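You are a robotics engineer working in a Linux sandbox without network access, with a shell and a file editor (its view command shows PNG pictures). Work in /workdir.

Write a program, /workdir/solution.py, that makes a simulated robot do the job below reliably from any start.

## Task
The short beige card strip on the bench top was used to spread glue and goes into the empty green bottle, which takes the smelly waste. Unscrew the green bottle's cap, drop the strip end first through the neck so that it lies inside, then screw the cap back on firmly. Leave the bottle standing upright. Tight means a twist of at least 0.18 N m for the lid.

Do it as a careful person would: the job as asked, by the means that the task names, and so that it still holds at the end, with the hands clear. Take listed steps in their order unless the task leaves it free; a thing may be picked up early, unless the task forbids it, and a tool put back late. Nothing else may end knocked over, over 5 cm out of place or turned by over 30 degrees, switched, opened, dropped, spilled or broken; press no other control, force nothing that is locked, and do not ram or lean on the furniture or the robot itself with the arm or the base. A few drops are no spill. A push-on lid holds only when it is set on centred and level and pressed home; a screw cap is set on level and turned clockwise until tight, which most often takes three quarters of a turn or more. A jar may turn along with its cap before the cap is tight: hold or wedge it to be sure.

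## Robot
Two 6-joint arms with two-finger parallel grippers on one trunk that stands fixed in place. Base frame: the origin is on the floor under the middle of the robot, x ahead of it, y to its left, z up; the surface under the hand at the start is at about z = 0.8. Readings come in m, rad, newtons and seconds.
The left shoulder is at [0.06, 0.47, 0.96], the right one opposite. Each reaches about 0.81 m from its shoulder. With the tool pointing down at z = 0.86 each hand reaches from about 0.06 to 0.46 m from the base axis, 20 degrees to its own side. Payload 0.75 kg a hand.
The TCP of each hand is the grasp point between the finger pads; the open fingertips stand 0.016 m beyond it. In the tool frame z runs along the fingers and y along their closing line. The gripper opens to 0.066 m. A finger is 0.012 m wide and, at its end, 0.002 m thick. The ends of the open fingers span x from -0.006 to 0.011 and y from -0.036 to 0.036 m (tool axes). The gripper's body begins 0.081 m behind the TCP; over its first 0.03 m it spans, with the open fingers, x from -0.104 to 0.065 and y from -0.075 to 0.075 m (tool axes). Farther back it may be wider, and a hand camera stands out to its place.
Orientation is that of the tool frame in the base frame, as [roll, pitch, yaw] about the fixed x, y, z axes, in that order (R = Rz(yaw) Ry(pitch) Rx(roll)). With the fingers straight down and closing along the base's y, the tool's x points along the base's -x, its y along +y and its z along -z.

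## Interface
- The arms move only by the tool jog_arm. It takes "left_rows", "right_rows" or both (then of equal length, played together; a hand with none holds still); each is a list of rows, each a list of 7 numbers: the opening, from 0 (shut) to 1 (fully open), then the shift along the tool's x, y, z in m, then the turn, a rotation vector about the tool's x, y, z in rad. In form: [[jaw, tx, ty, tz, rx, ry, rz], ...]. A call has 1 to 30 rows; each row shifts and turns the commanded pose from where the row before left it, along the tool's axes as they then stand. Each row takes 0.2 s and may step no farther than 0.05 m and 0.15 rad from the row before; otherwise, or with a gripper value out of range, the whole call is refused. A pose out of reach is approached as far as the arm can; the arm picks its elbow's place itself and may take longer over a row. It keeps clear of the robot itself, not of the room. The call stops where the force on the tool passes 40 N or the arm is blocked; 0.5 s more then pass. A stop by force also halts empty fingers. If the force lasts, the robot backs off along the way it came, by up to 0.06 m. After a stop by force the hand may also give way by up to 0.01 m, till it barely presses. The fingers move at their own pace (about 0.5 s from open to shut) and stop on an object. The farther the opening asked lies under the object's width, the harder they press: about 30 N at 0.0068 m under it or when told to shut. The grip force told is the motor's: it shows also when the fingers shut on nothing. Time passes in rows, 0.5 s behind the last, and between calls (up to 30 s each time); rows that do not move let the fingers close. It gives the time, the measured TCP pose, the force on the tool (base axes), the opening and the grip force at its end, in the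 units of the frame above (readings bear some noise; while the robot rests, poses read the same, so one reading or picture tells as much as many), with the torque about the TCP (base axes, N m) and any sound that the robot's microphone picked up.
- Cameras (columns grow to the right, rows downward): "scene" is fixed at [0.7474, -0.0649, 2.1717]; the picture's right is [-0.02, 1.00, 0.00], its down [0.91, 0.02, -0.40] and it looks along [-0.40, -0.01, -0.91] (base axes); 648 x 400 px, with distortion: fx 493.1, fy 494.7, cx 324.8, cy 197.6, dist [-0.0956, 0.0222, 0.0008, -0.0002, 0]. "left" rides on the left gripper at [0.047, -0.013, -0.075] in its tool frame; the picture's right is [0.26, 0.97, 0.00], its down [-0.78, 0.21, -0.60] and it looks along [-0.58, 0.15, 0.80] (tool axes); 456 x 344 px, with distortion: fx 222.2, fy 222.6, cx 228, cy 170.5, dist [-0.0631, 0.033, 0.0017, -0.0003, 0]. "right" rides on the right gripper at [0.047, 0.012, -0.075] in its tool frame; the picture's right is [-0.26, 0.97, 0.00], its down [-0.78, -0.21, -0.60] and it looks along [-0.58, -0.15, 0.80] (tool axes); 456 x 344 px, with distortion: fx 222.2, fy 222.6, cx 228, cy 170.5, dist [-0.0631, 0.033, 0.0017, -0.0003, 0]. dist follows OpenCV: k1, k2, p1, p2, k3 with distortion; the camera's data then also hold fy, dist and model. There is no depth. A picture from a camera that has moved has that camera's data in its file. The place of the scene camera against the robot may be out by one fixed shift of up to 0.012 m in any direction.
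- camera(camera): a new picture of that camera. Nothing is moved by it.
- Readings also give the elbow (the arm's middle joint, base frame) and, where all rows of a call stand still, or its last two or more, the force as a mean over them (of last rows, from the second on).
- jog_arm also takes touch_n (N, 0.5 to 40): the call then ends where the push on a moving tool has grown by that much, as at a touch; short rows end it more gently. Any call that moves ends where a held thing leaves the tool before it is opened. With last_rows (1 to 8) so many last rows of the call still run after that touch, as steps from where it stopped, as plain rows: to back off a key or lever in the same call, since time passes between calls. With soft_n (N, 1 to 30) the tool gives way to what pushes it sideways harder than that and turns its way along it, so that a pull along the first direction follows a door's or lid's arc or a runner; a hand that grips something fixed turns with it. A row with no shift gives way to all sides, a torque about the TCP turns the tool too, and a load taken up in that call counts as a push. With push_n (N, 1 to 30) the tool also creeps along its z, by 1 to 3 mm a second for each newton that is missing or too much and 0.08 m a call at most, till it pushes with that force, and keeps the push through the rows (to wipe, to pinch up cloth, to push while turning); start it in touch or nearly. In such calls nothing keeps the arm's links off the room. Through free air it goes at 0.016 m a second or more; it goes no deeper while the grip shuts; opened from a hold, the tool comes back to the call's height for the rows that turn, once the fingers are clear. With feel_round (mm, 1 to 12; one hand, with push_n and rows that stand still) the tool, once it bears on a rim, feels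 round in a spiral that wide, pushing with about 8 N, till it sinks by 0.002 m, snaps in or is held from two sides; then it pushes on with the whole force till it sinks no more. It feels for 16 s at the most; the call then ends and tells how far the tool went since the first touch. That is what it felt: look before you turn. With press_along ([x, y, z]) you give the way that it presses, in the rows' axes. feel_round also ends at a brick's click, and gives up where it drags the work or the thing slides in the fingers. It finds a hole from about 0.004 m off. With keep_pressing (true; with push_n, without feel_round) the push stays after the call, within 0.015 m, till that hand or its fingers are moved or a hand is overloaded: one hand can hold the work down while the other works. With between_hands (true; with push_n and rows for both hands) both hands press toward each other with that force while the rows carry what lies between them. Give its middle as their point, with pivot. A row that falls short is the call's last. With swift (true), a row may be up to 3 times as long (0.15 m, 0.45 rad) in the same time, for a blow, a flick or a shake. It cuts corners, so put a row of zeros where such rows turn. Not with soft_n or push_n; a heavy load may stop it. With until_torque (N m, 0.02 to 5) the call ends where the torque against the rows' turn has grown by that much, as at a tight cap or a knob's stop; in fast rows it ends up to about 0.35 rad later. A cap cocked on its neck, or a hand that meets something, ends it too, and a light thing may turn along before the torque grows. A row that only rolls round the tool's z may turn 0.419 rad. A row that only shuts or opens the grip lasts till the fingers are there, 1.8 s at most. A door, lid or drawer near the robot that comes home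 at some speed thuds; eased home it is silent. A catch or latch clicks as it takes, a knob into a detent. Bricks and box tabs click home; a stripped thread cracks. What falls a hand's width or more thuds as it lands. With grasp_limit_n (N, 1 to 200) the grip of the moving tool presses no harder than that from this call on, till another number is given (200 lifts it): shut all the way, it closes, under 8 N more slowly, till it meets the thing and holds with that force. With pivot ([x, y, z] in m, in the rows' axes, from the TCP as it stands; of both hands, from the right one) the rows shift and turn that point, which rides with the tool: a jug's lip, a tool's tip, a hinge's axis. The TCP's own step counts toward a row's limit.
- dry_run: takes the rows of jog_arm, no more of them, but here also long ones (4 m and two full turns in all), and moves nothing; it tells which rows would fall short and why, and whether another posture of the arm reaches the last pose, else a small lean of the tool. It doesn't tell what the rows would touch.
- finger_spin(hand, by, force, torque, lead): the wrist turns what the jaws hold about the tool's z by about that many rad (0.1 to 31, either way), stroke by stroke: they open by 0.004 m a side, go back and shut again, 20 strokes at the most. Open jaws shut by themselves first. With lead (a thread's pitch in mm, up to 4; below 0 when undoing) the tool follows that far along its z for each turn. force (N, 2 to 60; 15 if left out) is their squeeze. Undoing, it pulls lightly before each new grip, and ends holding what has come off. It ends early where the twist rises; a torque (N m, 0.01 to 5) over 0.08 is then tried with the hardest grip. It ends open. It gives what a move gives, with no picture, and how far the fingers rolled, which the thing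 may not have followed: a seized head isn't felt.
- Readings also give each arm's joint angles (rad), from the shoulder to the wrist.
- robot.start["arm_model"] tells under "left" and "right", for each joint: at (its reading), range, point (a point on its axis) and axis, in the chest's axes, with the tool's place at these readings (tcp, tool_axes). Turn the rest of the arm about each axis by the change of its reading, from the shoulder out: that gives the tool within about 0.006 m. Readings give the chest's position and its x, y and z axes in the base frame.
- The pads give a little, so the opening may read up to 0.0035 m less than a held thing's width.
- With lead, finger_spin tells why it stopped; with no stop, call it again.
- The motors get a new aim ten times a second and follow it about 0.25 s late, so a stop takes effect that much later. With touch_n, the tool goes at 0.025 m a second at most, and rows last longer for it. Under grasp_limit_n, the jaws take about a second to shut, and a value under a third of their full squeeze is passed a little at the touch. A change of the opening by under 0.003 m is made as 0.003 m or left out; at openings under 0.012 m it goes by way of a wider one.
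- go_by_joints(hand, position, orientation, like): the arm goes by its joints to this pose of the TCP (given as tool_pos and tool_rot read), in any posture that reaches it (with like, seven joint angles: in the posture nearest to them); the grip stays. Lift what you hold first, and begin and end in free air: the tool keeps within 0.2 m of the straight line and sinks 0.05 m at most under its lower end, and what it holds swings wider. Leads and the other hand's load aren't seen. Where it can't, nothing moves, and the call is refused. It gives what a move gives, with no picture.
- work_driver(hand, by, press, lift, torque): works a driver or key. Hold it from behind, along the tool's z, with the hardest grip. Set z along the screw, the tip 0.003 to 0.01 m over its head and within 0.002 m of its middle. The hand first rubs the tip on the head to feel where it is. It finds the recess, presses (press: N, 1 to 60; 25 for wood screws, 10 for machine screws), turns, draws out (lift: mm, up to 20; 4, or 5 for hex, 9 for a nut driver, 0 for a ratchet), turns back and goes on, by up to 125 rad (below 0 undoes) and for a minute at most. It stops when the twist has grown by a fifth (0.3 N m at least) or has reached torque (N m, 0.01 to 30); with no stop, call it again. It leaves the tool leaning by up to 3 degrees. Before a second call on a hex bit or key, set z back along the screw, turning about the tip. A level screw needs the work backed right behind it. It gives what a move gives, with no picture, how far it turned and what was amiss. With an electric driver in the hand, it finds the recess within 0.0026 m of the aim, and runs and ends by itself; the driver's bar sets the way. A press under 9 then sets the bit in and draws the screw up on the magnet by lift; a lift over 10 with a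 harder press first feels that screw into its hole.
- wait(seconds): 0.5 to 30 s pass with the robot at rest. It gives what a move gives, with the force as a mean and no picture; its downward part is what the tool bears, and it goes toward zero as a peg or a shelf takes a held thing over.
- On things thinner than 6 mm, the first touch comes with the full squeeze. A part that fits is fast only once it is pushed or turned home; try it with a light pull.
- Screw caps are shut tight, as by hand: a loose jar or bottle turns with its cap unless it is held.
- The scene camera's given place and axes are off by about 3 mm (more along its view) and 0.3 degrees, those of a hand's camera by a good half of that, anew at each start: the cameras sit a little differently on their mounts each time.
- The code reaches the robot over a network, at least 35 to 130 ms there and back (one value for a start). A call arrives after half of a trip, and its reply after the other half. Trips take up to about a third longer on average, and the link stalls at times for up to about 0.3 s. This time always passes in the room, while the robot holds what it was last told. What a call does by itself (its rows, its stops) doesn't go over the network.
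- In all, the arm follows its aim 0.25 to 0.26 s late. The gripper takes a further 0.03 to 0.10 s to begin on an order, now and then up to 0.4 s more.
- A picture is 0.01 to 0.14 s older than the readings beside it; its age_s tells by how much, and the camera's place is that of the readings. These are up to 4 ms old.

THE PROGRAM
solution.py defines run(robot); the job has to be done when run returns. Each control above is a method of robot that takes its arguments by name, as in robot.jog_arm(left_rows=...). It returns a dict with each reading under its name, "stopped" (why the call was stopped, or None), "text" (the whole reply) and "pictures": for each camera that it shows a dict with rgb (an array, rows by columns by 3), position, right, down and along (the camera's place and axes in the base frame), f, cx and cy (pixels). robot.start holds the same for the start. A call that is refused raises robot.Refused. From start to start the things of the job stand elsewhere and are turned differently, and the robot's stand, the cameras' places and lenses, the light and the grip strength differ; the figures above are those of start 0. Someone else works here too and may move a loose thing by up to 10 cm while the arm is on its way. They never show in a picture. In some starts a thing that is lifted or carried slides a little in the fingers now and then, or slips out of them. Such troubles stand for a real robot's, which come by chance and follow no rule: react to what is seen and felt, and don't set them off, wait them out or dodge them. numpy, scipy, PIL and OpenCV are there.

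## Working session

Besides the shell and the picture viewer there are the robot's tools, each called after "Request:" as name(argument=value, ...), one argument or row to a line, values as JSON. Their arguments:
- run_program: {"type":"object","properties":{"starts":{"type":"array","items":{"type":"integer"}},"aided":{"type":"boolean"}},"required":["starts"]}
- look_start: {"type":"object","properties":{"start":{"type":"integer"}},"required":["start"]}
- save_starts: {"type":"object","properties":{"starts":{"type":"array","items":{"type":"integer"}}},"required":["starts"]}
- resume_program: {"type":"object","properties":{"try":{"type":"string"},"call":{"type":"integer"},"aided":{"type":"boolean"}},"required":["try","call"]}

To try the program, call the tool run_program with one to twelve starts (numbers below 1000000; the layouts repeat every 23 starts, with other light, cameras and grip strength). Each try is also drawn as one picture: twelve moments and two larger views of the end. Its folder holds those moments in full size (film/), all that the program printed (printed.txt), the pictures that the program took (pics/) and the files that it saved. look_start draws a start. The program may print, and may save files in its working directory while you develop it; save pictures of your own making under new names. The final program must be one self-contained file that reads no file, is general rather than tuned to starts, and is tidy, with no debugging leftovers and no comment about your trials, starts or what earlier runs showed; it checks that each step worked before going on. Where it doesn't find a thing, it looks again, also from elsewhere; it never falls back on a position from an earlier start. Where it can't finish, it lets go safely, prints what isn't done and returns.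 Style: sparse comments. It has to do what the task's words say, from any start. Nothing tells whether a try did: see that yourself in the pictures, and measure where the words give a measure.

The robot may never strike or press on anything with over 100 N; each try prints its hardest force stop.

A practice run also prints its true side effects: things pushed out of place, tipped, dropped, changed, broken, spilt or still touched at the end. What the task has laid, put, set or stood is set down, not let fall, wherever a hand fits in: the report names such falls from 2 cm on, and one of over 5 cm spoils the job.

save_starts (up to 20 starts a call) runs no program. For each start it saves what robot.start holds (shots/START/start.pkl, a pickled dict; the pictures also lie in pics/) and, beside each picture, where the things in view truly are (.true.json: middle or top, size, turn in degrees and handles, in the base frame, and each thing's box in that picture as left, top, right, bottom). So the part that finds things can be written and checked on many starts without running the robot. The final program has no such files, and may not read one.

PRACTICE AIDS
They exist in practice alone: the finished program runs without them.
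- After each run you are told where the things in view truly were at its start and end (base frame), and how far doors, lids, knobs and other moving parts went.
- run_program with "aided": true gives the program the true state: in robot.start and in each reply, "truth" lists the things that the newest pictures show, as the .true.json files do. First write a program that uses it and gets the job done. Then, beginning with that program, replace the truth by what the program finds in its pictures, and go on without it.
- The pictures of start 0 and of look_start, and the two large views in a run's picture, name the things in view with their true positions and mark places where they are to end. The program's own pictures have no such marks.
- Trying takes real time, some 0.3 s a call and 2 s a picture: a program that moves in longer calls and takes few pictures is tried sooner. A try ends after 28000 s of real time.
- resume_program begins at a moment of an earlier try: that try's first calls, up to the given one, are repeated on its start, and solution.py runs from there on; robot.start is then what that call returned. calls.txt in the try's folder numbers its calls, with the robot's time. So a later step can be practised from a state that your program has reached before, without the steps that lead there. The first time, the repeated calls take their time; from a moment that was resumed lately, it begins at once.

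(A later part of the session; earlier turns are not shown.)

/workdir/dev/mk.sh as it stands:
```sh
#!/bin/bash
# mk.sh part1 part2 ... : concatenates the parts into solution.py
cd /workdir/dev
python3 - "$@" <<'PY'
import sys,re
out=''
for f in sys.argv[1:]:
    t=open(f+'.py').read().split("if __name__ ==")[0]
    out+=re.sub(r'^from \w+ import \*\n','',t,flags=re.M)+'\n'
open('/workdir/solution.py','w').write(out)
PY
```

```bash
cd /workdir/src && wc -l *.py mk.sh && cat mk.sh && cat a_geo.py b_bench.py
```

```text
  110 a_geo.py
  116 b_bench.py
  197 c_see.py
  250 d_hand.py
   26 dv.py
  534 e_job.py
  489 e_job_old.py
   45 x1.py
   32 x2.py
   48 x3.py
   32 x4.py
   32 x5.py
   43 z_dev.py
   16 mk.sh
 1970 total
#!/bin/bash
# mk.sh main [run call] : dev build;  mk.sh main final : clean build
cd /workdir/src
python3 - "$@" <<'PY'
import sys,re
a=sys.argv[1:]; final=a[-1]=='final'
out=''
for f in ['a_geo','b_bench','c_see','d_hand']+a[0].split(',')+([] if final else ['z_dev']):
    out+=re.sub(r'^from \w+ import \*\n+','\n\n',open(f+'.py').read(),flags=re.M)
if final:
    out=re.sub(r'^.*#D\n','',out,flags=re.M)
    out=re.sub(r'\n{4,}','\n\n\n',out)
elif len(a)>2: out+='REPLAY = (%r, %s)\n'%(a[1],a[2])
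open('/workdir/solution.py','w').write(out)
compile(out,'solution.py','exec')
PY
"""Puts the card strip into the green bottle and screws the cap back on."""
from collections import namedtuple
from functools import cache, partial
from itertools import product

import cv2
import numpy as np
from scipy.spatial.transform import Rotation

BENCH = 0.8
UP = np.array([0.0, 0.0, 1.0])
LEVEL = np.array([1.0, 1.0, 0.0])
norm = np.linalg.norm


class Setback(Exception):
    """A step did not work and may be tried again."""


def turn(vector):
    return cv2.Rodrigues(np.asarray(vector, float))[0]


def rotvec(R):
    return Rotation.from_matrix(R).as_rotvec()


def unit(v):
    return v / (norm(v, axis=-1, keepdims=True) + 1e-12)


def wrap(angle):
    return (angle + np.pi) % (2 * np.pi) - np.pi


def toward(heading):
    return np.array([np.cos(heading), np.sin(heading), 0.0])


def bearing(v):
    return np.arctan2(v[1], v[0])


def apart(a, b):
    return norm((a - b)[..., :2], axis=-1)


def on_bench(p):
    return p * LEVEL + BENCH * UP


def tool_axes(heading, tilt=0.0, roll=0.0):
    """The tool leaning from straight down toward a heading, and rolled about its fingers."""
    return turn([0, 0, heading]) @ turn([0, np.pi - tilt, 0]) @ turn([0, 0, roll])


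def grid(xs, ys, z=BENCH):
    return np.stack(np.meshgrid(xs, ys, [z], indexing='ij'), -1)[:, :, 0]


def blur(image, sigma):
    return cv2.GaussianBlur(image, (0, 0), sigma)


def disc(radius):
    return cv2.getStructuringElement(cv2.MORPH_ELLIPSE, (2 * radius + 1, 2 * radius + 1))


def morph(mask, operation, radius):
    return cv2.morphologyEx(mask.astype(np.uint8), operation, disc(radius)) > 0


def sample(image, uv, how=cv2.INTER_LINEAR):
    uv = uv.astype(np.float32)
    return cv2.remap(image, uv[..., 0], uv[..., 1], how)


class View:
    """A picture with the place of its camera."""

    def __init__(self, picture):
        self.rgb = np.asarray(picture['rgb'], np.float32)
        self.p = np.array(picture['position'], float)
        axes = np.array([picture['right'], picture['down'], picture['along']], float).T
        self.R = Rotation.from_matrix(axes).as_matrix()
        self.focal = np.array([picture['f'], picture.get('fy', picture['f'])])
        self.centre = np.array([picture['cx'], picture['cy']])
        self.dist = picture.get('dist', np.zeros(5))
        self.hidden = np.zeros(self.rgb.shape[:2], bool)

    def project(self, points, p=None, R=None):
        q = (points - (self.p if p is None else p)) @ (self.R if R is None else R)
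        depth = np.maximum(q[..., 2], 1e-4)
        x, y = np.clip(q[..., 0] / depth, -2, 2), np.clip(q[..., 1] / depth, -2, 2)
        k1, k2, p1, p2, k3 = self.dist
        r2 = x * x + y * y
        gain = 1 + r2 * (k1 + r2 * (k2 + r2 * k3))
        u = x * gain + 2 * p1 * x * y + p2 * (r2 + 2 * x * x)
        v = y * gain + 2 * p2 * x * y + p1 * (r2 + 2 * y * y)
        return np.stack([u, v], -1) * self.focal + self.centre

    def shows(self, uv):
        seen = (uv > 3).all(-1) & (uv < np.array(self.hidden.shape[::-1]) - 4).all(-1)
        seen[seen] = ~self.hidden[uv[seen][:, 1].astype(int), uv[seen][:, 0].astype(int)]
        return seen

    def hide(self, corners):
        mask = np.zeros(self.hidden.shape, np.uint8)
        cv2.fillConvexPoly(mask, cv2.convexHull(self.project(corners).round().astype(np.int32)), 1)
        self.hidden = self.hidden | morph(mask, cv2.MORPH_DILATE, 4)
from a_geo import *


def wood_mask(rgb):
    f = np.log(blur(rgb, 1.2) + 2)
    red, yellow, light = f[..., 0] - f[..., 1], f[..., 1] - f[..., 2], f[..., 1]
    brown = (red > 0.06) & (red < 0.55) & (yellow > 0.05) & (yellow < 0.55) & (red + yellow > 0.2) & (light > 3.8)
    if brown.sum() < 500:
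        return np.zeros(red.shape, bool)
    red, yellow, light = (v - np.median(v[brown]) for v in (red, yellow, light))
    return (np.abs(red) < 0.09) & (np.abs(yellow) < 0.13) & (light > -0.55) & (light < 0.5)


def patched(mask, radius):
    return morph(cv2.medianBlur(mask.astype(np.uint8), 3), cv2.MORPH_CLOSE, radius)


def grain(image, mask, sigma):
    weight = mask.astype(np.float32)
    fine, coarse = (blur(image * weight, s) / (blur(weight, s) + 1e-4) for s in (sigma, 4 * sigma))
    return (fine - coarse) * weight


class Bench:
    """The free band of the bench top as the fixed camera shows it. Its grain places the hand cameras."""
    CELL, DEPTH = 0.002, 0.29

    def __init__(self, view):
        self.points = grid(np.arange(0.16, 0.8, self.CELL), np.arange(-0.6, 0.56, self.CELL))
        x, y = self.points[..., 0], self.points[..., 1]
        self.image, wood = self.flatten(view, self.layers(view), wood_mask(view.rgb), view.p, view.R, self.points)
        wood = patched(wood, 1)
        _, label, stats, _ = cv2.connectedComponentsWithStats((~wood).astype(np.uint8))
        wood |= (stats[:, 4] * self.CELL ** 2 < 0.002)[label]
        clear = cv2.morphologyEx(wood.astype(np.uint8), cv2.MORPH_OPEN, disc(20), borderValue=0) > 0
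        spans = []
        for column in clear.T:
            first = column.argmax()
            length = np.argmin(np.r_[column[first:], False])
            if length * self.CELL > 0.15:
                spans.append(x[[first, first + length - 1], 0])
        if not spans:
            raise Setback('the bench top is not in sight')
        fronts, backs = np.transpose(spans)
        self.front = np.percentile(fronts, 30)
        self.back = min(np.percentile(backs, 65), self.front + self.DEPTH)
        self.mask = morph(clear, cv2.MORPH_ERODE, 3) & (x > self.front + 0.008) & (x < self.back - 0.004)

    @staticmethod
    def layers(view):
        grey = np.log(view.rgb.mean(2) + 5)
        return grey, blur(grey, 1.2), blur(grey, 2.4)

    def flatten(self, view, layers, wood, p, R, points):
        uv = view.project(points, p, R)
        depth, distance = (points - p) @ R[:, 2], norm(points - p, axis=-1)
        pixels = view.focal[0] * self.CELL / np.maximum(depth, 1e-3)
        sharp, soft, softer = (sample(layer, uv) for layer in layers)
        a, b = np.clip(pixels / 1.5 - 1, 0, 1), np.clip(pixels / 3 - 1, 0, 1)
        image = (sharp * (1 - a) + soft * a) * (1 - b) + softer * b
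        mask = sample(wood.astype(np.uint8), uv, cv2.INTER_NEAREST) > 0
        return image.astype(np.float32), mask & (depth > 0.3 * distance) & (p[2] - BENCH > 0.5 * distance)

    def locate(self, view):
        """The camera's true place and axes with their covariance, or None."""
        layers, wood = self.layers(view), morph(patched(wood_mask(view.rgb), 3), cv2.MORPH_ERODE, 2)
        p, R = view.p, view.R
        rows, columns = np.nonzero(self.flatten(view, layers, wood, p, R, self.points)[1])
        if len(rows) < 1500:
            return None
        box = tuple(slice(max(v.min() - 30, 0), v.max() + 30) for v in (rows, columns))
        points, known, known_mask = self.points[box], self.image[box], self.mask[box]

        pad = int((0.02 + 0.2 * (p[2] - BENCH)) / self.CELL)
        padded = np.pad(np.clip(grain(known, known_mask, 1.5), -0.08, 0.08), pad)
        for angles in (np.arange(-12, 13, 2), np.arange(-2, 3)):
            matches = []
            for angle in np.radians(angles):
                turned = turn(angle * UP) @ R
                image, mask = self.flatten(view, layers, wood, p, turned, points)
                if mask.sum() < 1000:
                    return None
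                seen = np.clip(grain(image, mask, 1.5), -0.08, 0.08)
                energy = cv2.matchTemplate(padded ** 2, mask.astype(np.float32), cv2.TM_CCORR).clip(1e-3)
                match = cv2.matchTemplate(padded, seen, cv2.TM_CCORR) / np.sqrt(energy * (seen ** 2).sum())
                shift = np.r_[np.unravel_index(match.argmax(), match.shape), pad] - pad
                matches.append((match.max(), turned, shift * self.CELL, points[mask].mean(0)))
            _, R, shift, middle = max(matches, key=lambda m: m[0])
            R = turn(np.cross(unit(middle - p), unit(middle + shift - p))) @ R

        prior = np.repeat([0.015, 0.08], 3) ** -2
        for sigma in (3, 1.6, 0.9):
            for _ in range(8):
                image, mask = self.flatten(view, layers, wood, p, R, points)
                mask &= known_mask
                core = morph(mask, cv2.MORPH_ERODE, 2)
                if core.sum() < 600:
                    return None
                a, b = (grain(v, mask, sigma) for v in (known, image))
                a, b = (np.tanh(v / (4 * np.median(np.abs(v[core])) + 1e-6)) for v in (a, b))
                gx, gy = (g[core] for g in np.gradient((a + b) / 2, self.CELL))
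                ray = points[core] - p
                slope = np.c_[gx, gy, -(gx * ray[:, 0] + gy * ray[:, 1]) / ray[:, 2]]
                J, residual = np.c_[slope, np.cross(ray, slope)], (b - a)[core]
                spread = 1.48 * np.median(np.abs(residual))
                weight = 1 / (spread ** 2 + residual ** 2 / 4) / (12 * sigma ** 2)
                H = J.T @ (J * weight[:, None]) + np.diag(prior)
                moved = np.r_[p - view.p, rotvec(R @ view.R.T)]
                step = 1.3 * np.linalg.solve(H, J.T @ (weight * residual) - prior * moved)
                p, R = p + step[:3], turn(step[3:]) @ R
                if np.abs(step).max() < 1e-4:
                    break
        self.score = np.corrcoef(a[core], b[core])[0, 1]  #D
        if np.corrcoef(a[core], b[core])[0, 1] < 0.55:
            return None
        return p, R, np.linalg.inv(H)
```

```bash
cd /workdir/src && cat c_see.py
```

```text
from b_bench import *

NECK_R, RING_R, RING_Z, RIM = 0.0127, 0.0163, 0.1863, 0.203
CAP_R, CAP_H, CAP_TOP = 0.0162, 0.016, 0.206
BODY = np.array([[0.0, 0.026], [0.006, 0.0301], [0.129, 0.0297], [0.1806, NECK_R], [RIM, NECK_R]])
LABEL = (0.04, 0.102)
STRIP_L, STRIP_W = 0.05, 0.018
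CAP = np.array([[-CAP_H, CAP_R], [0.0, CAP_R]])
CAPPED = np.r_[BODY[:-1], [[CAP_TOP - CAP_H - 1e-5, NECK_R]], CAP + [CAP_TOP, 0]]
GREEN, PALE, RED, ANY = np.array([[-0.5, 1, -0.5], [0.5, 0, 0.5], [1, -0.3, 0], [0, 0, 0]])


def greenness(view):
    f = blur(view.rgb, 0.8)
    return np.clip(f @ GREEN / (f.mean(2) + 15) / 0.12 - 1, 0, 1).astype(np.float32)


def spot(view, profile, near, span):
    """Where on the bench an upright solid of this profile best covers the picture's green, and how well."""
    seen = (~view.hidden).astype(np.float32)
    green = greenness(view) * seen
    heights = np.linspace(*profile[[0, -1], 0], 16)[1:-1]
    widths = np.interp(heights, *profile.T)[:, None] * [-0.8, -0.4, 0, 0.4, 0.8, -1.4, 1.4]
    for pitch in (0.008, 0.002):
        steps = np.arange(-span, span + 1e-4, pitch)
        feet = grid(near[0] + steps, near[1] + steps).reshape(-1, 1, 1, 3)
        across = unit(np.cross(UP, feet - view.p))
        uv = view.project(feet + (heights - profile[0, 0])[:, None, None] * UP + widths[..., None] * across)
        hit, known = (sample(v, uv.reshape(len(feet), -1, 2)).reshape(uv.shape[:3]).mean(1) for v in (green, seen))
        cover = hit[:, :5].mean(1)
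        score = cover + 0.4 * (1 - known[:, :5].mean(1)) - 0.5 * hit[:, 5:].mean(1)
        best, feet = score.argmax(), feet.reshape(-1, 3)
        near, span = feet[(score > score[best] - 0.02) & (apart(feet, feet[best]) < 0.02)].mean(0), 0.014
    return near, cover[best]


def find_edges(image, uv, normals, tints, reach):
    """Along each normal, the offset and height of the step at which the tint falls off."""
    offsets = np.arange(-reach - 2, reach + 2.01, 0.5)
    along = normals[:, ::-1] * [1, -1]
    lines = uv[:, None] + offsets[:, None] * normals[:, None]
    colours = np.mean([sample(image, lines + k * along[:, None]) for k in (-1.5, 0, 1.5)], axis=0)
    drop, offsets = colours[:, :-4] - colours[:, 4:], offsets[2:-2]
    step = np.where(tints.any(1)[:, None], np.einsum('ijk,ik->ij', drop, tints), norm(drop, axis=2))
    a, b, c = step[:, :-2], step[:, 1:-1], step[:, 2:]
    height = b * ((b >= a) & (b >= c))
    pick = np.arange(len(uv)), (height * np.exp(-0.5 * (offsets[1:-1] / reach) ** 2)).argmax(1)
    fraction = (a - c)[pick] / np.minimum((a - 2 * b + c)[pick], -1e-6)
    return offsets[1:-1][pick[1]] + 0.25 * np.clip(fraction, -1, 1), height[pick]


def fit(view, outline, p, R, spread, reaches=(12, 8, 5, 3, 2, 2)):
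    """Moves a frame till its outline lies on the picture's edges. Gives it with the share of edges met."""
    image, start, start_axes = blur(view.rgb, 0.7), p, R
    prior = np.r_[spread, 1e-4] ** -2.0
    for reach in reaches:
        points, normals, tints = outline(R.T @ (view.p - p))
        points, normals = p + points @ R.T, normals @ R.T
        uv = view.project(points)
        keep = view.shows(uv) & ((points - view.p) @ view.R[:, 2] > 0.01)
        if keep.sum() < 12:
            return start, start_axes, 0.0
        points, normals, tints, uv = points[keep], normals[keep], tints[keep], uv[keep]
        flow = np.stack([view.project(points + 1e-4 * axis) - uv for axis in np.eye(3)], -1) / 1e-4
        along = np.einsum('ijk,ik->ij', flow, np.cross(normals, points - view.p))
        outward = unit(along[:, ::-1] * [1, -1])
        outward *= np.sign(np.einsum('ij,ijk,ik->i', outward, flow, normals))[:, None]
        offset, height = find_edges(image, uv, outward, tints, reach)
        slope = np.einsum('ij,ijk->ik', outward, flow)
        J = np.c_[slope @ R, np.cross(points - p, slope) @ R]
        moved, step = np.r_[R.T @ (p - start), rotvec(start_axes.T @ R)], np.zeros(6)
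        for scale in reach / np.array([1, 2, 4, 4]):
            weight = np.clip(height / 15 - 0.2, 0, 1) / (1 + ((offset - J @ step) / max(scale, 0.6)) ** 2) ** 2
            weight /= max(scale, 1.0) ** 2
            step = np.linalg.solve(J.T @ (J * weight[:, None]) + np.diag(prior), J.T @ (weight * offset) - prior * moved)
        p, R = p + R @ step[:3], R @ turn(step[3:])
    view.dbg = dict(uv=uv, good=(np.abs(offset - J @ step) < 1.2) & (height > 6), res=offset - J @ step, X=(points - p) @ R, out=outward, height=height, J=J, offset=offset, slope=slope @ R)  #D
    return p, R, np.mean((np.abs(offset - J @ step) < 1.2) & (height > 6))


def pierced(points, eye, profile, begin, end):
    """Whether the lines of sight cut the solid between these distances beyond the points."""
    along = points[:, None] + np.arange(begin, end, 0.002)[:, None] * unit(points - eye)[:, None]
    return (norm(along[..., :2], axis=-1) < np.interp(along[..., 2], *profile.T, left=0, right=0) - 3e-4).any(1)


def flanks(eye, profile, heights):
    radius = np.interp(heights, *profile.T)
    slope = (np.interp(heights + 5e-4, *profile.T) - np.interp(heights - 5e-4, *profile.T)) / 1e-3
    cosine = (radius - slope * (heights - eye[2])) / norm(eye[:2])
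    seen = np.abs(cosine) < 0.98
    angle = bearing(eye) + np.r_[np.arccos(cosine[seen]), -np.arccos(cosine[seen])]
    radius, slope, heights = (np.tile(v[seen], 2) for v in (radius, slope, heights))
    out = np.c_[np.cos(angle), np.sin(angle)]
    return np.c_[out * radius[:, None], heights], np.c_[out, -slope]


def circle(eye, radius, height):
    """Points of a level circle, their outward normals as seen, and how far each faces the eye."""
    angle = np.linspace(0, 2 * np.pi, 60, endpoint=False)
    out = np.c_[np.cos(angle), np.sin(angle), 0 * angle]
    points = out * radius + height * UP
    normals = unit(np.cross(np.cross(UP, out), points - eye))
    return points, normals * np.sign((normals * out).sum(1))[:, None], (unit(eye - points) * out).sum(1)


def rims(profile):
    return np.concatenate([circle(UP, radius, height)[0] for height, radius in profile])


def gather(parts):
    return [np.concatenate(v) for v in zip(*((p, n, np.broadcast_to(t, p.shape)) for p, n, t in parts))]


def bottle_outline(eye, capped):
    profile, radius, height = (CAPPED, CAP_R, CAP_TOP) if capped else (BODY, NECK_R, RIM)
    parts = [(*flanks(eye, BODY, np.arange(0.008, 0.178, 0.003)), GREEN)]
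    for level, sign in zip(LABEL, (-1, 1)):
        points, normals, facing = circle(eye, 0.03, level)
        near = facing > 0.15
        parts.append((points[near], normals[near] * sign * np.sign(normals[near, 2:]), RED))
    top, top_normals, facing = circle(eye, radius, height)
    outer = (facing > 0) != (eye[2] > height)
    heads = [(*flanks(eye, profile, np.arange(0.192, height - 0.001, 0.002)), capped), (top[outer], top_normals[outer], capped)]
    if eye[2] > RING_Z:
        heads.append((*circle(eye, RING_R, RING_Z)[:2], True))
    for points, normals, pale in heads:
        backed = pierced(points, eye, BODY, 0.004, 0.22)
        parts.append((points[~backed], normals[~backed], GREEN))
        if pale:
            parts.append((points[backed], normals[backed], PALE))
    if capped and eye[2] > height:
        parts.append((top[~outer], top_normals[~outer], ANY))
    points, normals, tints = gather(parts)
    seen = ~pierced(points, eye, profile, -0.22, -0.003)
    return points[seen], normals[seen], tints[seen]


def strip_outline(eye, free):
    """In a frame at the pinch, with z toward the free end and y across the strip."""
    face, half, rear = 0.001 * np.sign(eye[0]), STRIP_W / 2, free - STRIP_L
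    parts = []
    for a, b, outward in (((face, -half, free), (face, half, free), (0, 0, 1)),
                          ((-face, -half, rear), (-face, half, rear), (0, 0, -1)),
                          ((face, -half, rear), (face, -half, free), (0, -1, 0)),
                          ((face, half, rear), (face, half, free), (0, 1, 0))):
        points = np.linspace(a, b, 22)[1:-1]
        normals = unit(np.cross(points[-1] - points[0], points - eye))
        parts.append((points, normals * np.sign(normals @ outward)[:, None], ANY))
    return gather(parts)


def cap_outline(eye):
    """In a frame at the middle of the cap's top."""
    top, top_normals, facing = circle(eye, CAP_R, 0.0)
    low, low_normals, low_facing = circle(eye, CAP_R, -CAP_H)
    return gather([(top, top_normals, np.where(facing[:, None] > 0, ANY, GREEN)),
                   (low[low_facing > 0], low_normals[low_facing > 0], GREEN),
                   (*flanks(eye, CAP, np.arange(-0.014, -0.001, 0.002)), GREEN)])


def strip_in(view, low, high):
    """The middle and axis of the pale patch between two corners of the bench that is shaped like the strip, or None."""
    cell = 0.001
    points = grid(np.arange(low[0], high[0], cell), np.arange(low[1], high[1], cell), BENCH + 0.002)
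    uv = view.project(points)
    colour = blur(sample(view.rgb, uv) + 2, 0.7)
    wood = sample(patched(wood_mask(view.rgb), 2).astype(np.float32), uv, cv2.INTER_NEAREST)
    wood *= (points - view.p) @ view.R[:, 2] > 0.02

    def widely(image):
        small = cv2.resize(image, None, fx=0.125, fy=0.125, interpolation=cv2.INTER_AREA)
        return cv2.resize(blur(small, 4), image.shape[1::-1])

    share = widely(wood) + 1e-5
    red, green, blue = np.log(colour / (widely(colour * wood[..., None]) / share[..., None] + 1e-3)).transpose(2, 0, 1)
    pale = morph((green > 0.25) & (blue > 0.15) & (green > red) & (red > 0.1) & (share > 0.05), cv2.MORPH_OPEN, 2)
    count, label, stats, _ = cv2.connectedComponentsWithStats(pale.astype(np.uint8))
    outside = np.pad(colour[1:-1, 1:-1].max(2) < 3, 1, constant_values=True)
    found = []
    for k in range(1, count):
        if not 400e-6 < stats[k, 4] * cell ** 2 < 2000e-6:
            continue
        near = morph(label == k, cv2.MORPH_DILATE, 3)
        around = morph(label == k, cv2.MORPH_DILATE, 8) & ~near
        halfway = (np.median(colour[label == k, 1]) + np.median(colour[around, 1])) / 2
        patch = points[morph(near & (colour[..., 1] > halfway), cv2.MORPH_OPEN, 1)]
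        if len(patch) < 100 or outside[near].any():
            continue
        spread, axes = np.linalg.eigh(np.cov(patch[:, :2].T))
        width, length = np.sqrt(12 * spread)
        misfit = [(length - STRIP_L) / 0.005, (width - STRIP_W) / 0.003,
                  (1 - len(patch) * cell ** 2 / (length * width)) / 0.06, (1 - wood[around].mean()) / 0.3]
        found.append((norm(misfit) ** 2, on_bench(patch.mean(0)), np.r_[axes[:, 1], 0]))
    note('strip', [(round(a, 1), b.round(4), round(np.degrees(bearing(c)))) for a, b, c in sorted(found, key=lambda f: f[0])[:2]])  #D
    misfit, *place = min(found, key=lambda f: f[0], default=[np.inf])
    return place if misfit < 4 else None
```

```bash
cd /workdir/src && cat d_hand.py z_dev.py dv.py
```

```text
from c_see import *

Load = namedtuple('Load', 'name width tilt outline corners tip p R spread')


class Robot:
    """The robot's calls, with the newest readings kept."""

    def __init__(self, robot):
        self.robot, self.readings = robot, robot.start

    def call(self, name, **arguments):
        try:
            reply = getattr(self.robot, name)(**arguments)
        except self.robot.Refused as refusal:
            raise Setback(f'{name} was refused: {refusal}')
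        if 'left_tool_pos' in reply:
            self.readings = reply
        return reply

    def view(self, camera):
        return View(self.call('camera', camera=camera)['pictures'][camera])


class Hand:
    """One arm. Its poses are the readings corrected by the joint offsets that its camera has shown."""
    UPPER, FORE, TOOL = np.array([0.0595, 0, 0.3]), 0.3, 0.1998
    LINKS = (0 * UP, UPPER, FORE * UP, 0 * UP, 0 * UP, TOOL * UP)
    SAG = np.array([0, -1.2, 0, 0, 0, 0])
    FINGER = np.array([[x, y, z] for z, xs, thick in (
        (0.016, (-0.003, 0.008), 0.003), (-0.02, (-0.009, 0.02), 0.014),
        (-0.045, (-0.014, 0.028), 0.022), (-0.06, (-0.02, 0.03), 0.03)) for x in xs for y in (0, thick)])
    HULL = np.array([[x, side * y, z] for side in (-1, 1) for xs, ys, zs in (
        ((-0.005, 0.01), (0.025,), (0.016, -0.02)), ((-0.015, 0.025), (0.045,), (-0.05,)),
        ((-0.03, 0.03), (0.04, 0.075), (-0.081, -0.105)), ((-0.104, -0.06, 0.065), (0.025,), (-0.081, -0.13)),
        ((-0.04, 0.04), (0.035,), (-0.16, -0.2, -0.24))) for x in xs for y in ys for z in zs])
    WIDEST = 0.066

    def __init__(self, robot, side):
        self.robot, self.side = robot, side
        start, used = robot.robot.start, [0, 1, 3, 4, 5, 6]
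        model = start['arm_model'][side]
        self.shoulder = np.add(start['chest position'], model['point'][1])
        self.limits = np.array(model['range'])[used].T
        self.signs = np.where((side == 'left') & np.array([1, 0, 0, 1, 0, 1], bool), -1, 1)
        self.offsets, self.shift = np.zeros(6), np.zeros(3)
        self.doubt = np.diag(np.array([0.02, 0.008, 0.008, 0.05, 0.035, 0.08, 0.008, 0.008, 0.005]) ** 2)
        self.slack, self.opening = np.zeros(6), 1.0
        self.load = self.tip = self.axis = self.eye = self.way_out = None

    def read(self, name):
        return np.array(self.robot.readings[f'{self.side}_{name}'])

    def gap(self):
        return float(self.read('finger_gap'))

    def read_pose(self):
        return self.read('tool_pos'), Rotation.from_euler('xyz', self.read('tool_rot')).as_matrix()

    def chain(self, q):
        p, R, axes, pivots = self.shoulder, np.eye(3), [], []
        for angle, k, link in zip(q, (2, 1, 1, 2, 1, 2), self.LINKS):
            axes.append(R[:, k])
            pivots.append(p)
            R = R @ turn(np.eye(3)[k] * angle)
            p = p + R @ link
        return p, R, np.c_[np.cross(axes, p - pivots), axes].T

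    def joints(self):
        q = np.delete(self.read('joint angles'), 2) * self.signs
        (p, R), (near, near_axes, J) = self.read_pose(), self.chain(q)
        weight = np.repeat([1, 0.3], 3)
        J, miss = J * weight[:, None], np.r_[p - near, rotvec(R @ near_axes.T)] * weight
        return q + np.linalg.solve(J.T @ J + 1e-3 * np.eye(6), J.T @ miss)

    def pose(self):
        p, R, _ = self.chain(self.joints() + self.offsets)
        return p + self.shift, R

    def solve(self, p, R, like=(0, 0, 0, 0, 1.0, 0), margin=0.03):
        """The joint readings for a pose, nearest to the given ones, or None if it is out of reach."""
        wrist = p - self.shift - self.shoulder - self.TOOL * R[:, 2]
        span, upper = norm(wrist), norm(self.UPPER)
        if not 0.15 < span < upper + self.FORE - margin / 3:
            return None
        lean, base = np.arctan2(norm(wrist[:2]), wrist[2]), bearing(wrist)
        shoulder = lean - np.arccos((upper ** 2 + span ** 2 - self.FORE ** 2) / (2 * upper * span))
        shoulder -= np.arctan2(self.UPPER[0], self.UPPER[2])
        fore = lean + np.arccos((self.FORE ** 2 + span ** 2 - upper ** 2) / (2 * self.FORE * span))
        M = (turn([0, 0, base]) @ turn([0, fore, 0])).T @ R
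        a, b, c = np.arctan2(M[1, 2], M[0, 2]), np.arccos(np.clip(M[2, 2], -1, 1)), np.arctan2(M[2, 1], -M[2, 0])
        options = [wrap(np.r_[base, shoulder, fore - shoulder, angles] - self.offsets)
                   for angles in ((a, b, c), (a + np.pi, -b, c + np.pi))]
        options = [q for q in options if (q > self.limits[0] + margin).all() and (q < self.limits[1] - margin).all()]
        return min(options, key=lambda q: norm(q[3:5] - like[3:5]), default=None)

    def hull(self, q):
        p, R, _ = self.chain(q + self.offsets)
        wrist = p - self.TOOL * R[:, 2]
        elbow = self.shoulder + turn(q[0] * UP) @ turn([0, q[1], 0]) @ self.UPPER
        return np.r_[p + self.HULL @ R.T, np.linspace(wrist, elbow, 5) - 0.04 * UP] + self.shift

    def heading(self, p):
        return bearing(p - self.shoulder)

    def look(self, bench=None):
        """A picture placed by the corrected pose. With the bench given, the correction is renewed from it."""
        view = self.robot.view(self.side)
        p, R = self.read_pose()
        for side in (-1, 1):
            view.hide(p + (self.FINGER + [0, self.gap() / 2, 0]) * [1, side, 1] @ R.T)
        eye, eye_axes = R.T @ (view.p - p), R.T @ view.R
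        p, R = self.pose()
        view.p, view.R = p + R @ eye, R @ eye_axes
        found = bench and bench.locate(view)
        if bench and not found: note('level failed', getattr(bench, 'score', 0))  #D
        if found:
            self.learn(view, *found)
            p, R = self.pose()
            view.p, view.R = p + R @ eye, R @ eye_axes
        self.eye = view.p
        if self.load:
            self.see_load(view)
        return view

    def holds(self):
        return bool(self.load) and abs(self.gap() - self.load.width) < 0.003

    def see_load(self, view):
        """Renews the tip and axis of the held thing, in the hand's frame, and hides it in the view."""
        load, (p, R) = self.load, self.pose()
        if not self.holds():
            raise Setback(f'the {load.name} slipped out of the fingers')
        origin, axes, quality = fit(view, load.outline, p + R @ load.p, R @ load.R, load.spread, (8, 5, 3, 2, 2))
        note('held', load.name, (load.R.T @ (R.T @ (origin - p) - load.p) * 1e3).round(1), np.degrees(rotvec((R @ load.R).T @ axes)).round(1), round(quality, 2))  #D
        keep('load', p=view.p, R=view.R, hidden=view.hidden, pose=(p, R), name=load.name, uv=view.dbg['uv'], good=view.dbg['good'])  #D
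        if quality < 0.45:
            raise Setback(f'the {load.name} sits badly in the fingers')
        self.tip, self.axis = R.T @ (origin + axes @ load.tip - p), R.T @ axes[:, 2]
        view.hide(origin + load.corners @ axes.T)

    def learn(self, view, p, R, covariance):
        self.doubt += np.diag(np.repeat([0.0007, 0.002, 0.0003], 3) ** 2)
        tip, _, J = self.chain(self.joints() + self.offsets)
        J[:3] += np.cross(J[3:].T, view.p - tip - self.shift).T
        H = np.c_[J, np.eye(6, 3)]
        miss = np.r_[p - view.p, rotvec(R @ view.R.T)]
        spread = H @ self.doubt @ H.T + 6 * covariance + np.diag(np.repeat([0.0007, 0.003], 3) ** 2)
        gain = self.doubt @ H.T @ np.linalg.inv(spread)
        step = gain @ miss
        self.offsets, self.shift = self.offsets + step[:6], self.shift + step[6:]
        self.doubt -= gain @ H @ self.doubt
        note(self.side, 'level innov', (miss[:3] * 1e3).round(1), np.degrees(miss[3:]).round(1), 'chi %.0f' % (miss @ np.linalg.solve(spread, miss)), np.degrees(self.offsets).round(1), (self.shift * 1e3).round(1))  #D

    def play(self, steps, **options):
        rows = [[self.opening, *map(float, step)] for step in steps]
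        for first in range(0, len(rows), 30):
            reply = self.robot.call('jog_arm', **{f'{self.side}_rows': rows[first:first + 30]}, **options)
            if reply['stopped']:
                self.slack = -self.SAG
                note('STOP', reply['stopped'][:150])  #D
                return reply['stopped']
        return None

    @staticmethod
    def backlash(q):
        """How far each joint's aim has to lead it before it moves; the shoulder's grows with its load."""
        return np.array([0.0025, 0.006 + 0.009 * (np.sin(q[1] + 0.2) + np.sin(q[1] + q[2])), 0.006, 0.003, 0.003, 0.002])

    def follow(self, path, **options):
        """Goes through joint readings, leading each joint by its play. Gives the reason of a stop."""
        begin = q = self.joints()
        slack, steps = self.slack.copy(), []
        p, R, _ = self.chain(q + self.backlash(q) * (self.SAG + slack))
        for aim in path:
            moving = np.abs(aim - q) * len(path) > 0.0015
            slack[moving], q = np.sign(aim - q)[moving], aim
            next_p, next_R, _ = self.chain(q + self.backlash(q) * (self.SAG + slack))
            shift, twist = R.T @ (next_p - p), rotvec(R.T @ next_R)
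            n = int(max(norm(shift) / 0.049, norm(twist) / 0.148)) + 1
            steps += [np.r_[turn(twist * k / n).T @ shift, twist] / n for k in range(n)]
            p, R = next_p, next_R
        stopped = self.play(steps + [np.zeros(6)] * 2, **options)
        if not stopped:
            end = self.joints()
            self.slack = np.where(np.abs(end - begin) > 0.003, slack, np.clip((q - end) / self.backlash(q) + slack, -1, 1))
        a, A, _ = self.chain(q + self.offsets); b, B = self.pose()  #D
        note(' ', self.side[0], 't%.0f' % self.robot.readings['time'], b.round(4), 'err', ((b - a - self.shift) * 1e3).round(1), np.degrees(rotvec(B @ A.T)).round(1), 'F', self.read('wrist_force'), 'gap', self.read('finger_gap'), 'q', self.joints().round(1))  #D
        return stopped

    def line(self, p, R=None, step=0.035, **options):
        start, start_axes = self.pose()
        twist = np.zeros(3) if R is None else rotvec(start_axes.T @ R)
        n = int(max(norm(p - start) / step, norm(twist) / 0.11)) + 1
        path = [self.joints()]
        for k in np.arange(1, n + 1) / n:
            q = self.solve(start + (p - start) * k, start_axes @ turn(twist * k), path[-1], margin=0)
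            if q is None or np.abs(q - path[-1]).max() > 0.9:
                raise Setback(f'the {self.side} hand cannot go straight to {p.round(3)}')
            path.append(q)
        return self.follow(path[1:], **options)

    def move(self, p, R=None, step=0.035):
        stopped = self.line(p, R, step)
        if stopped:
            raise Setback(stopped)

    def settle(self, p, R, within=0.001, tries=5):
        for _ in range(tries):
            self.move(p, R)
            now, axes = self.pose()
            if apart(now, p) < within and abs(now[2] - p[2]) < within + 0.002 and norm(rotvec(axes.T @ R)) < 0.02:
                break

    def swing(self, goal):
        start = self.joints()
        n = int(np.max(np.abs(goal - start) / [0.06, 0.06, 0.08, 0.12, 0.12, 0.14])) + 1
        stopped = self.follow(np.linspace(start, goal, n + 1)[1:])
        if stopped:
            raise Setback(stopped)

    def nudge(self, shift):
        """Shifts the commanded pose, whatever the hand bears on. Gives how far the hand went."""
        before, R = self.pose()
        n = int(norm(shift) / 0.003) + 1
        self.play([np.r_[R.T @ shift / n, 0, 0, 0]] * n + [np.zeros(6)] * 2)
        note('  nudge', shift.round(4), self.pose()[0].round(4), self.read('wrist_force'))  #D
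        return self.pose()[0] - before

    def touch_down(self, p, R):
        """Lowers the hand to p and on till it sinks no more, then eases off."""
        aim = p - 0.002 * UP
        self.move(aim, R, step=0.004)
        for _ in range(5):
            aim = aim - 0.003 * UP
            if self.nudge(-0.003 * UP)[2] > -0.0008:
                break
        self.nudge(np.clip(self.pose()[0][2] - aim[2], 0.004, 0.012) * UP)

    def roll(self, angle, rise=0.0, pace=0.3, **options):
        n = int(abs(angle) / pace) + 1
        stopped = self.play([[0, 0, -rise / n, 0, 0, angle / n]] * n + [np.zeros(6)] * 2, **options)
        note(' ', self.side[0], 'roll t%.0f' % self.robot.readings['time'], self.pose()[0].round(4), self.joints()[5].round(2), 'F', self.read('wrist_force'), self.read('torque'), 'gap', self.read('finger_gap'))  #D
        return stopped

    def grip(self, gap, force=200):
        self.opening = min(gap / self.WIDEST, 1.0)
        self.play([np.zeros(6)] * (4 if force > 30 else 10), grasp_limit_n=force)
        note(' ', self.side[0], 'grip', gap, self.read('finger_gap'), self.read('gripper_force'), self.pose()[0].round(4))  #D
        return self.gap()
import pickle, io, contextlib, traceback
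REPLAY = None
LOG = None
def note(*a): print(*a)
class Log:
    def __init__(s, robot):
        s.r = robot; s.old = []; s.start = robot.start
        if REPLAY:
            s.old = pickle.load(open('/workdir/runs/%s/log.pkl' % REPLAY[0], 'rb'))[:REPLAY[1] + 1]; s.start = s.old.pop(0)[2]
        s.items = [('start', {}, s.start)]; s.Refused = robot.Refused
    def __getattr__(s, name):
        f = getattr(s.r, name)
        def g(**k):
            if s.old:
                n, _, out = s.old.pop(0); assert n == name, (n, name)
                if not s.old: print('--- live ---')
            else: out = f(**k)
            s.items.append((name, k, out))
            if name == 'camera': print('  #%d pic %s' % (len(s.items) - 1, k['camera']), show())
            for l in out['text'].split('\n'):
                if 'sound' in l or 'hear' in l or 'microphone' in l: print('SOUND', l)
            return out
        return g
def truth(name):
    for it in LOG.items[::-1]:
        for t in it[2].get('truth', []):
            if t['name'] == name: return t
def show():
    ts = [t for t in LOG.items[-1][2].get('truth', []) if t['name'] in ('thinner bottle', 'lid', 'card strip')]
    return ' '.join('%s %s %d %d' % (t['name'][-3:], t['centre'], t['yaw'], t['tilt']) for t in ts)
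def keep(tag, **k):
    KEPT.append((tag, len(LOG.items) - 1, k))
KEPT = []
_run = run
def run(robot):
    global LOG
    np.set_printoptions(suppress=True, linewidth=200)
    LOG = Log(robot)
    with open('out.txt', 'w') as f, contextlib.redirect_stdout(f):
        try: _run(LOG)
        except Exception: print(traceback.format_exc())
    pickle.dump(LOG.items, open('log.pkl', 'wb')); pickle.dump(KEPT, open('kept.pkl', 'wb'))
    print(*[l[:200] for l in open('out.txt') if l.startswith(('Not done', 'Done', 'Traceback', 'SETBACK', 'Setback', 'SOUND', 'TURNED'))][:14])
import pickle, json, sys, glob, builtins
builtins.note = print
from d_hand import *
np.set_printoptions(suppress=True, linewidth=200)
def load(run): return pickle.load(open(glob.glob(f'/workdir/runs/{run}*/log.pkl')[0], 'rb'))
def kept(run): return pickle.load(open(glob.glob(f'/workdir/runs/{run}*/kept.pkl')[0], 'rb'))
def reading(log, i): return [x[2] for x in log[:i + 1] if 'left_tool_pos' in x[2]][-1]
def tool(o, side): return np.array(o[side + '_tool_pos']), Rotation.from_euler('xyz', o[side + '_tool_rot']).as_matrix()
def big(v, s=2, gamma=0.8): return cv2.resize(((v.rgb[..., ::-1] / 255) ** gamma * 255).astype(np.uint8), None, fx=s, fy=s, interpolation=cv2.INTER_CUBIC)
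def px(u, s): return tuple(np.round((u + .5) * s - .5).astype(int).tolist())
def draw(v, s=2):
    im = big(v, s)
    for u, g in zip(v.dbg['uv'], v.dbg['good']): cv2.circle(im, px(u, s), 1, (255, 0, 255) if g else (0, 0, 255), -1)
    return im
def sheet(ims, cols, out='/tmp/m.png'):
    ims = list(ims)
    while len(ims) % cols: ims.append(ims[0] * 0)
    cv2.imwrite(out, np.vstack([np.hstack(ims[i:i + cols]) for i in range(0, len(ims), cols)]))
def views(run, tag):
    log = load(run)
    for t, i, k in kept(run):
        if t != tag: continue
        v = View(list(log[i][2]['pictures'].values())[0]); v.p, v.R, v.hidden = k['p'], k['R'], k['hidden']
        yield i, v, k
def label(im, text):
    cv2.putText(im, text, (5, 20), 0, 0.6, (0, 255, 255), 2); return im
```

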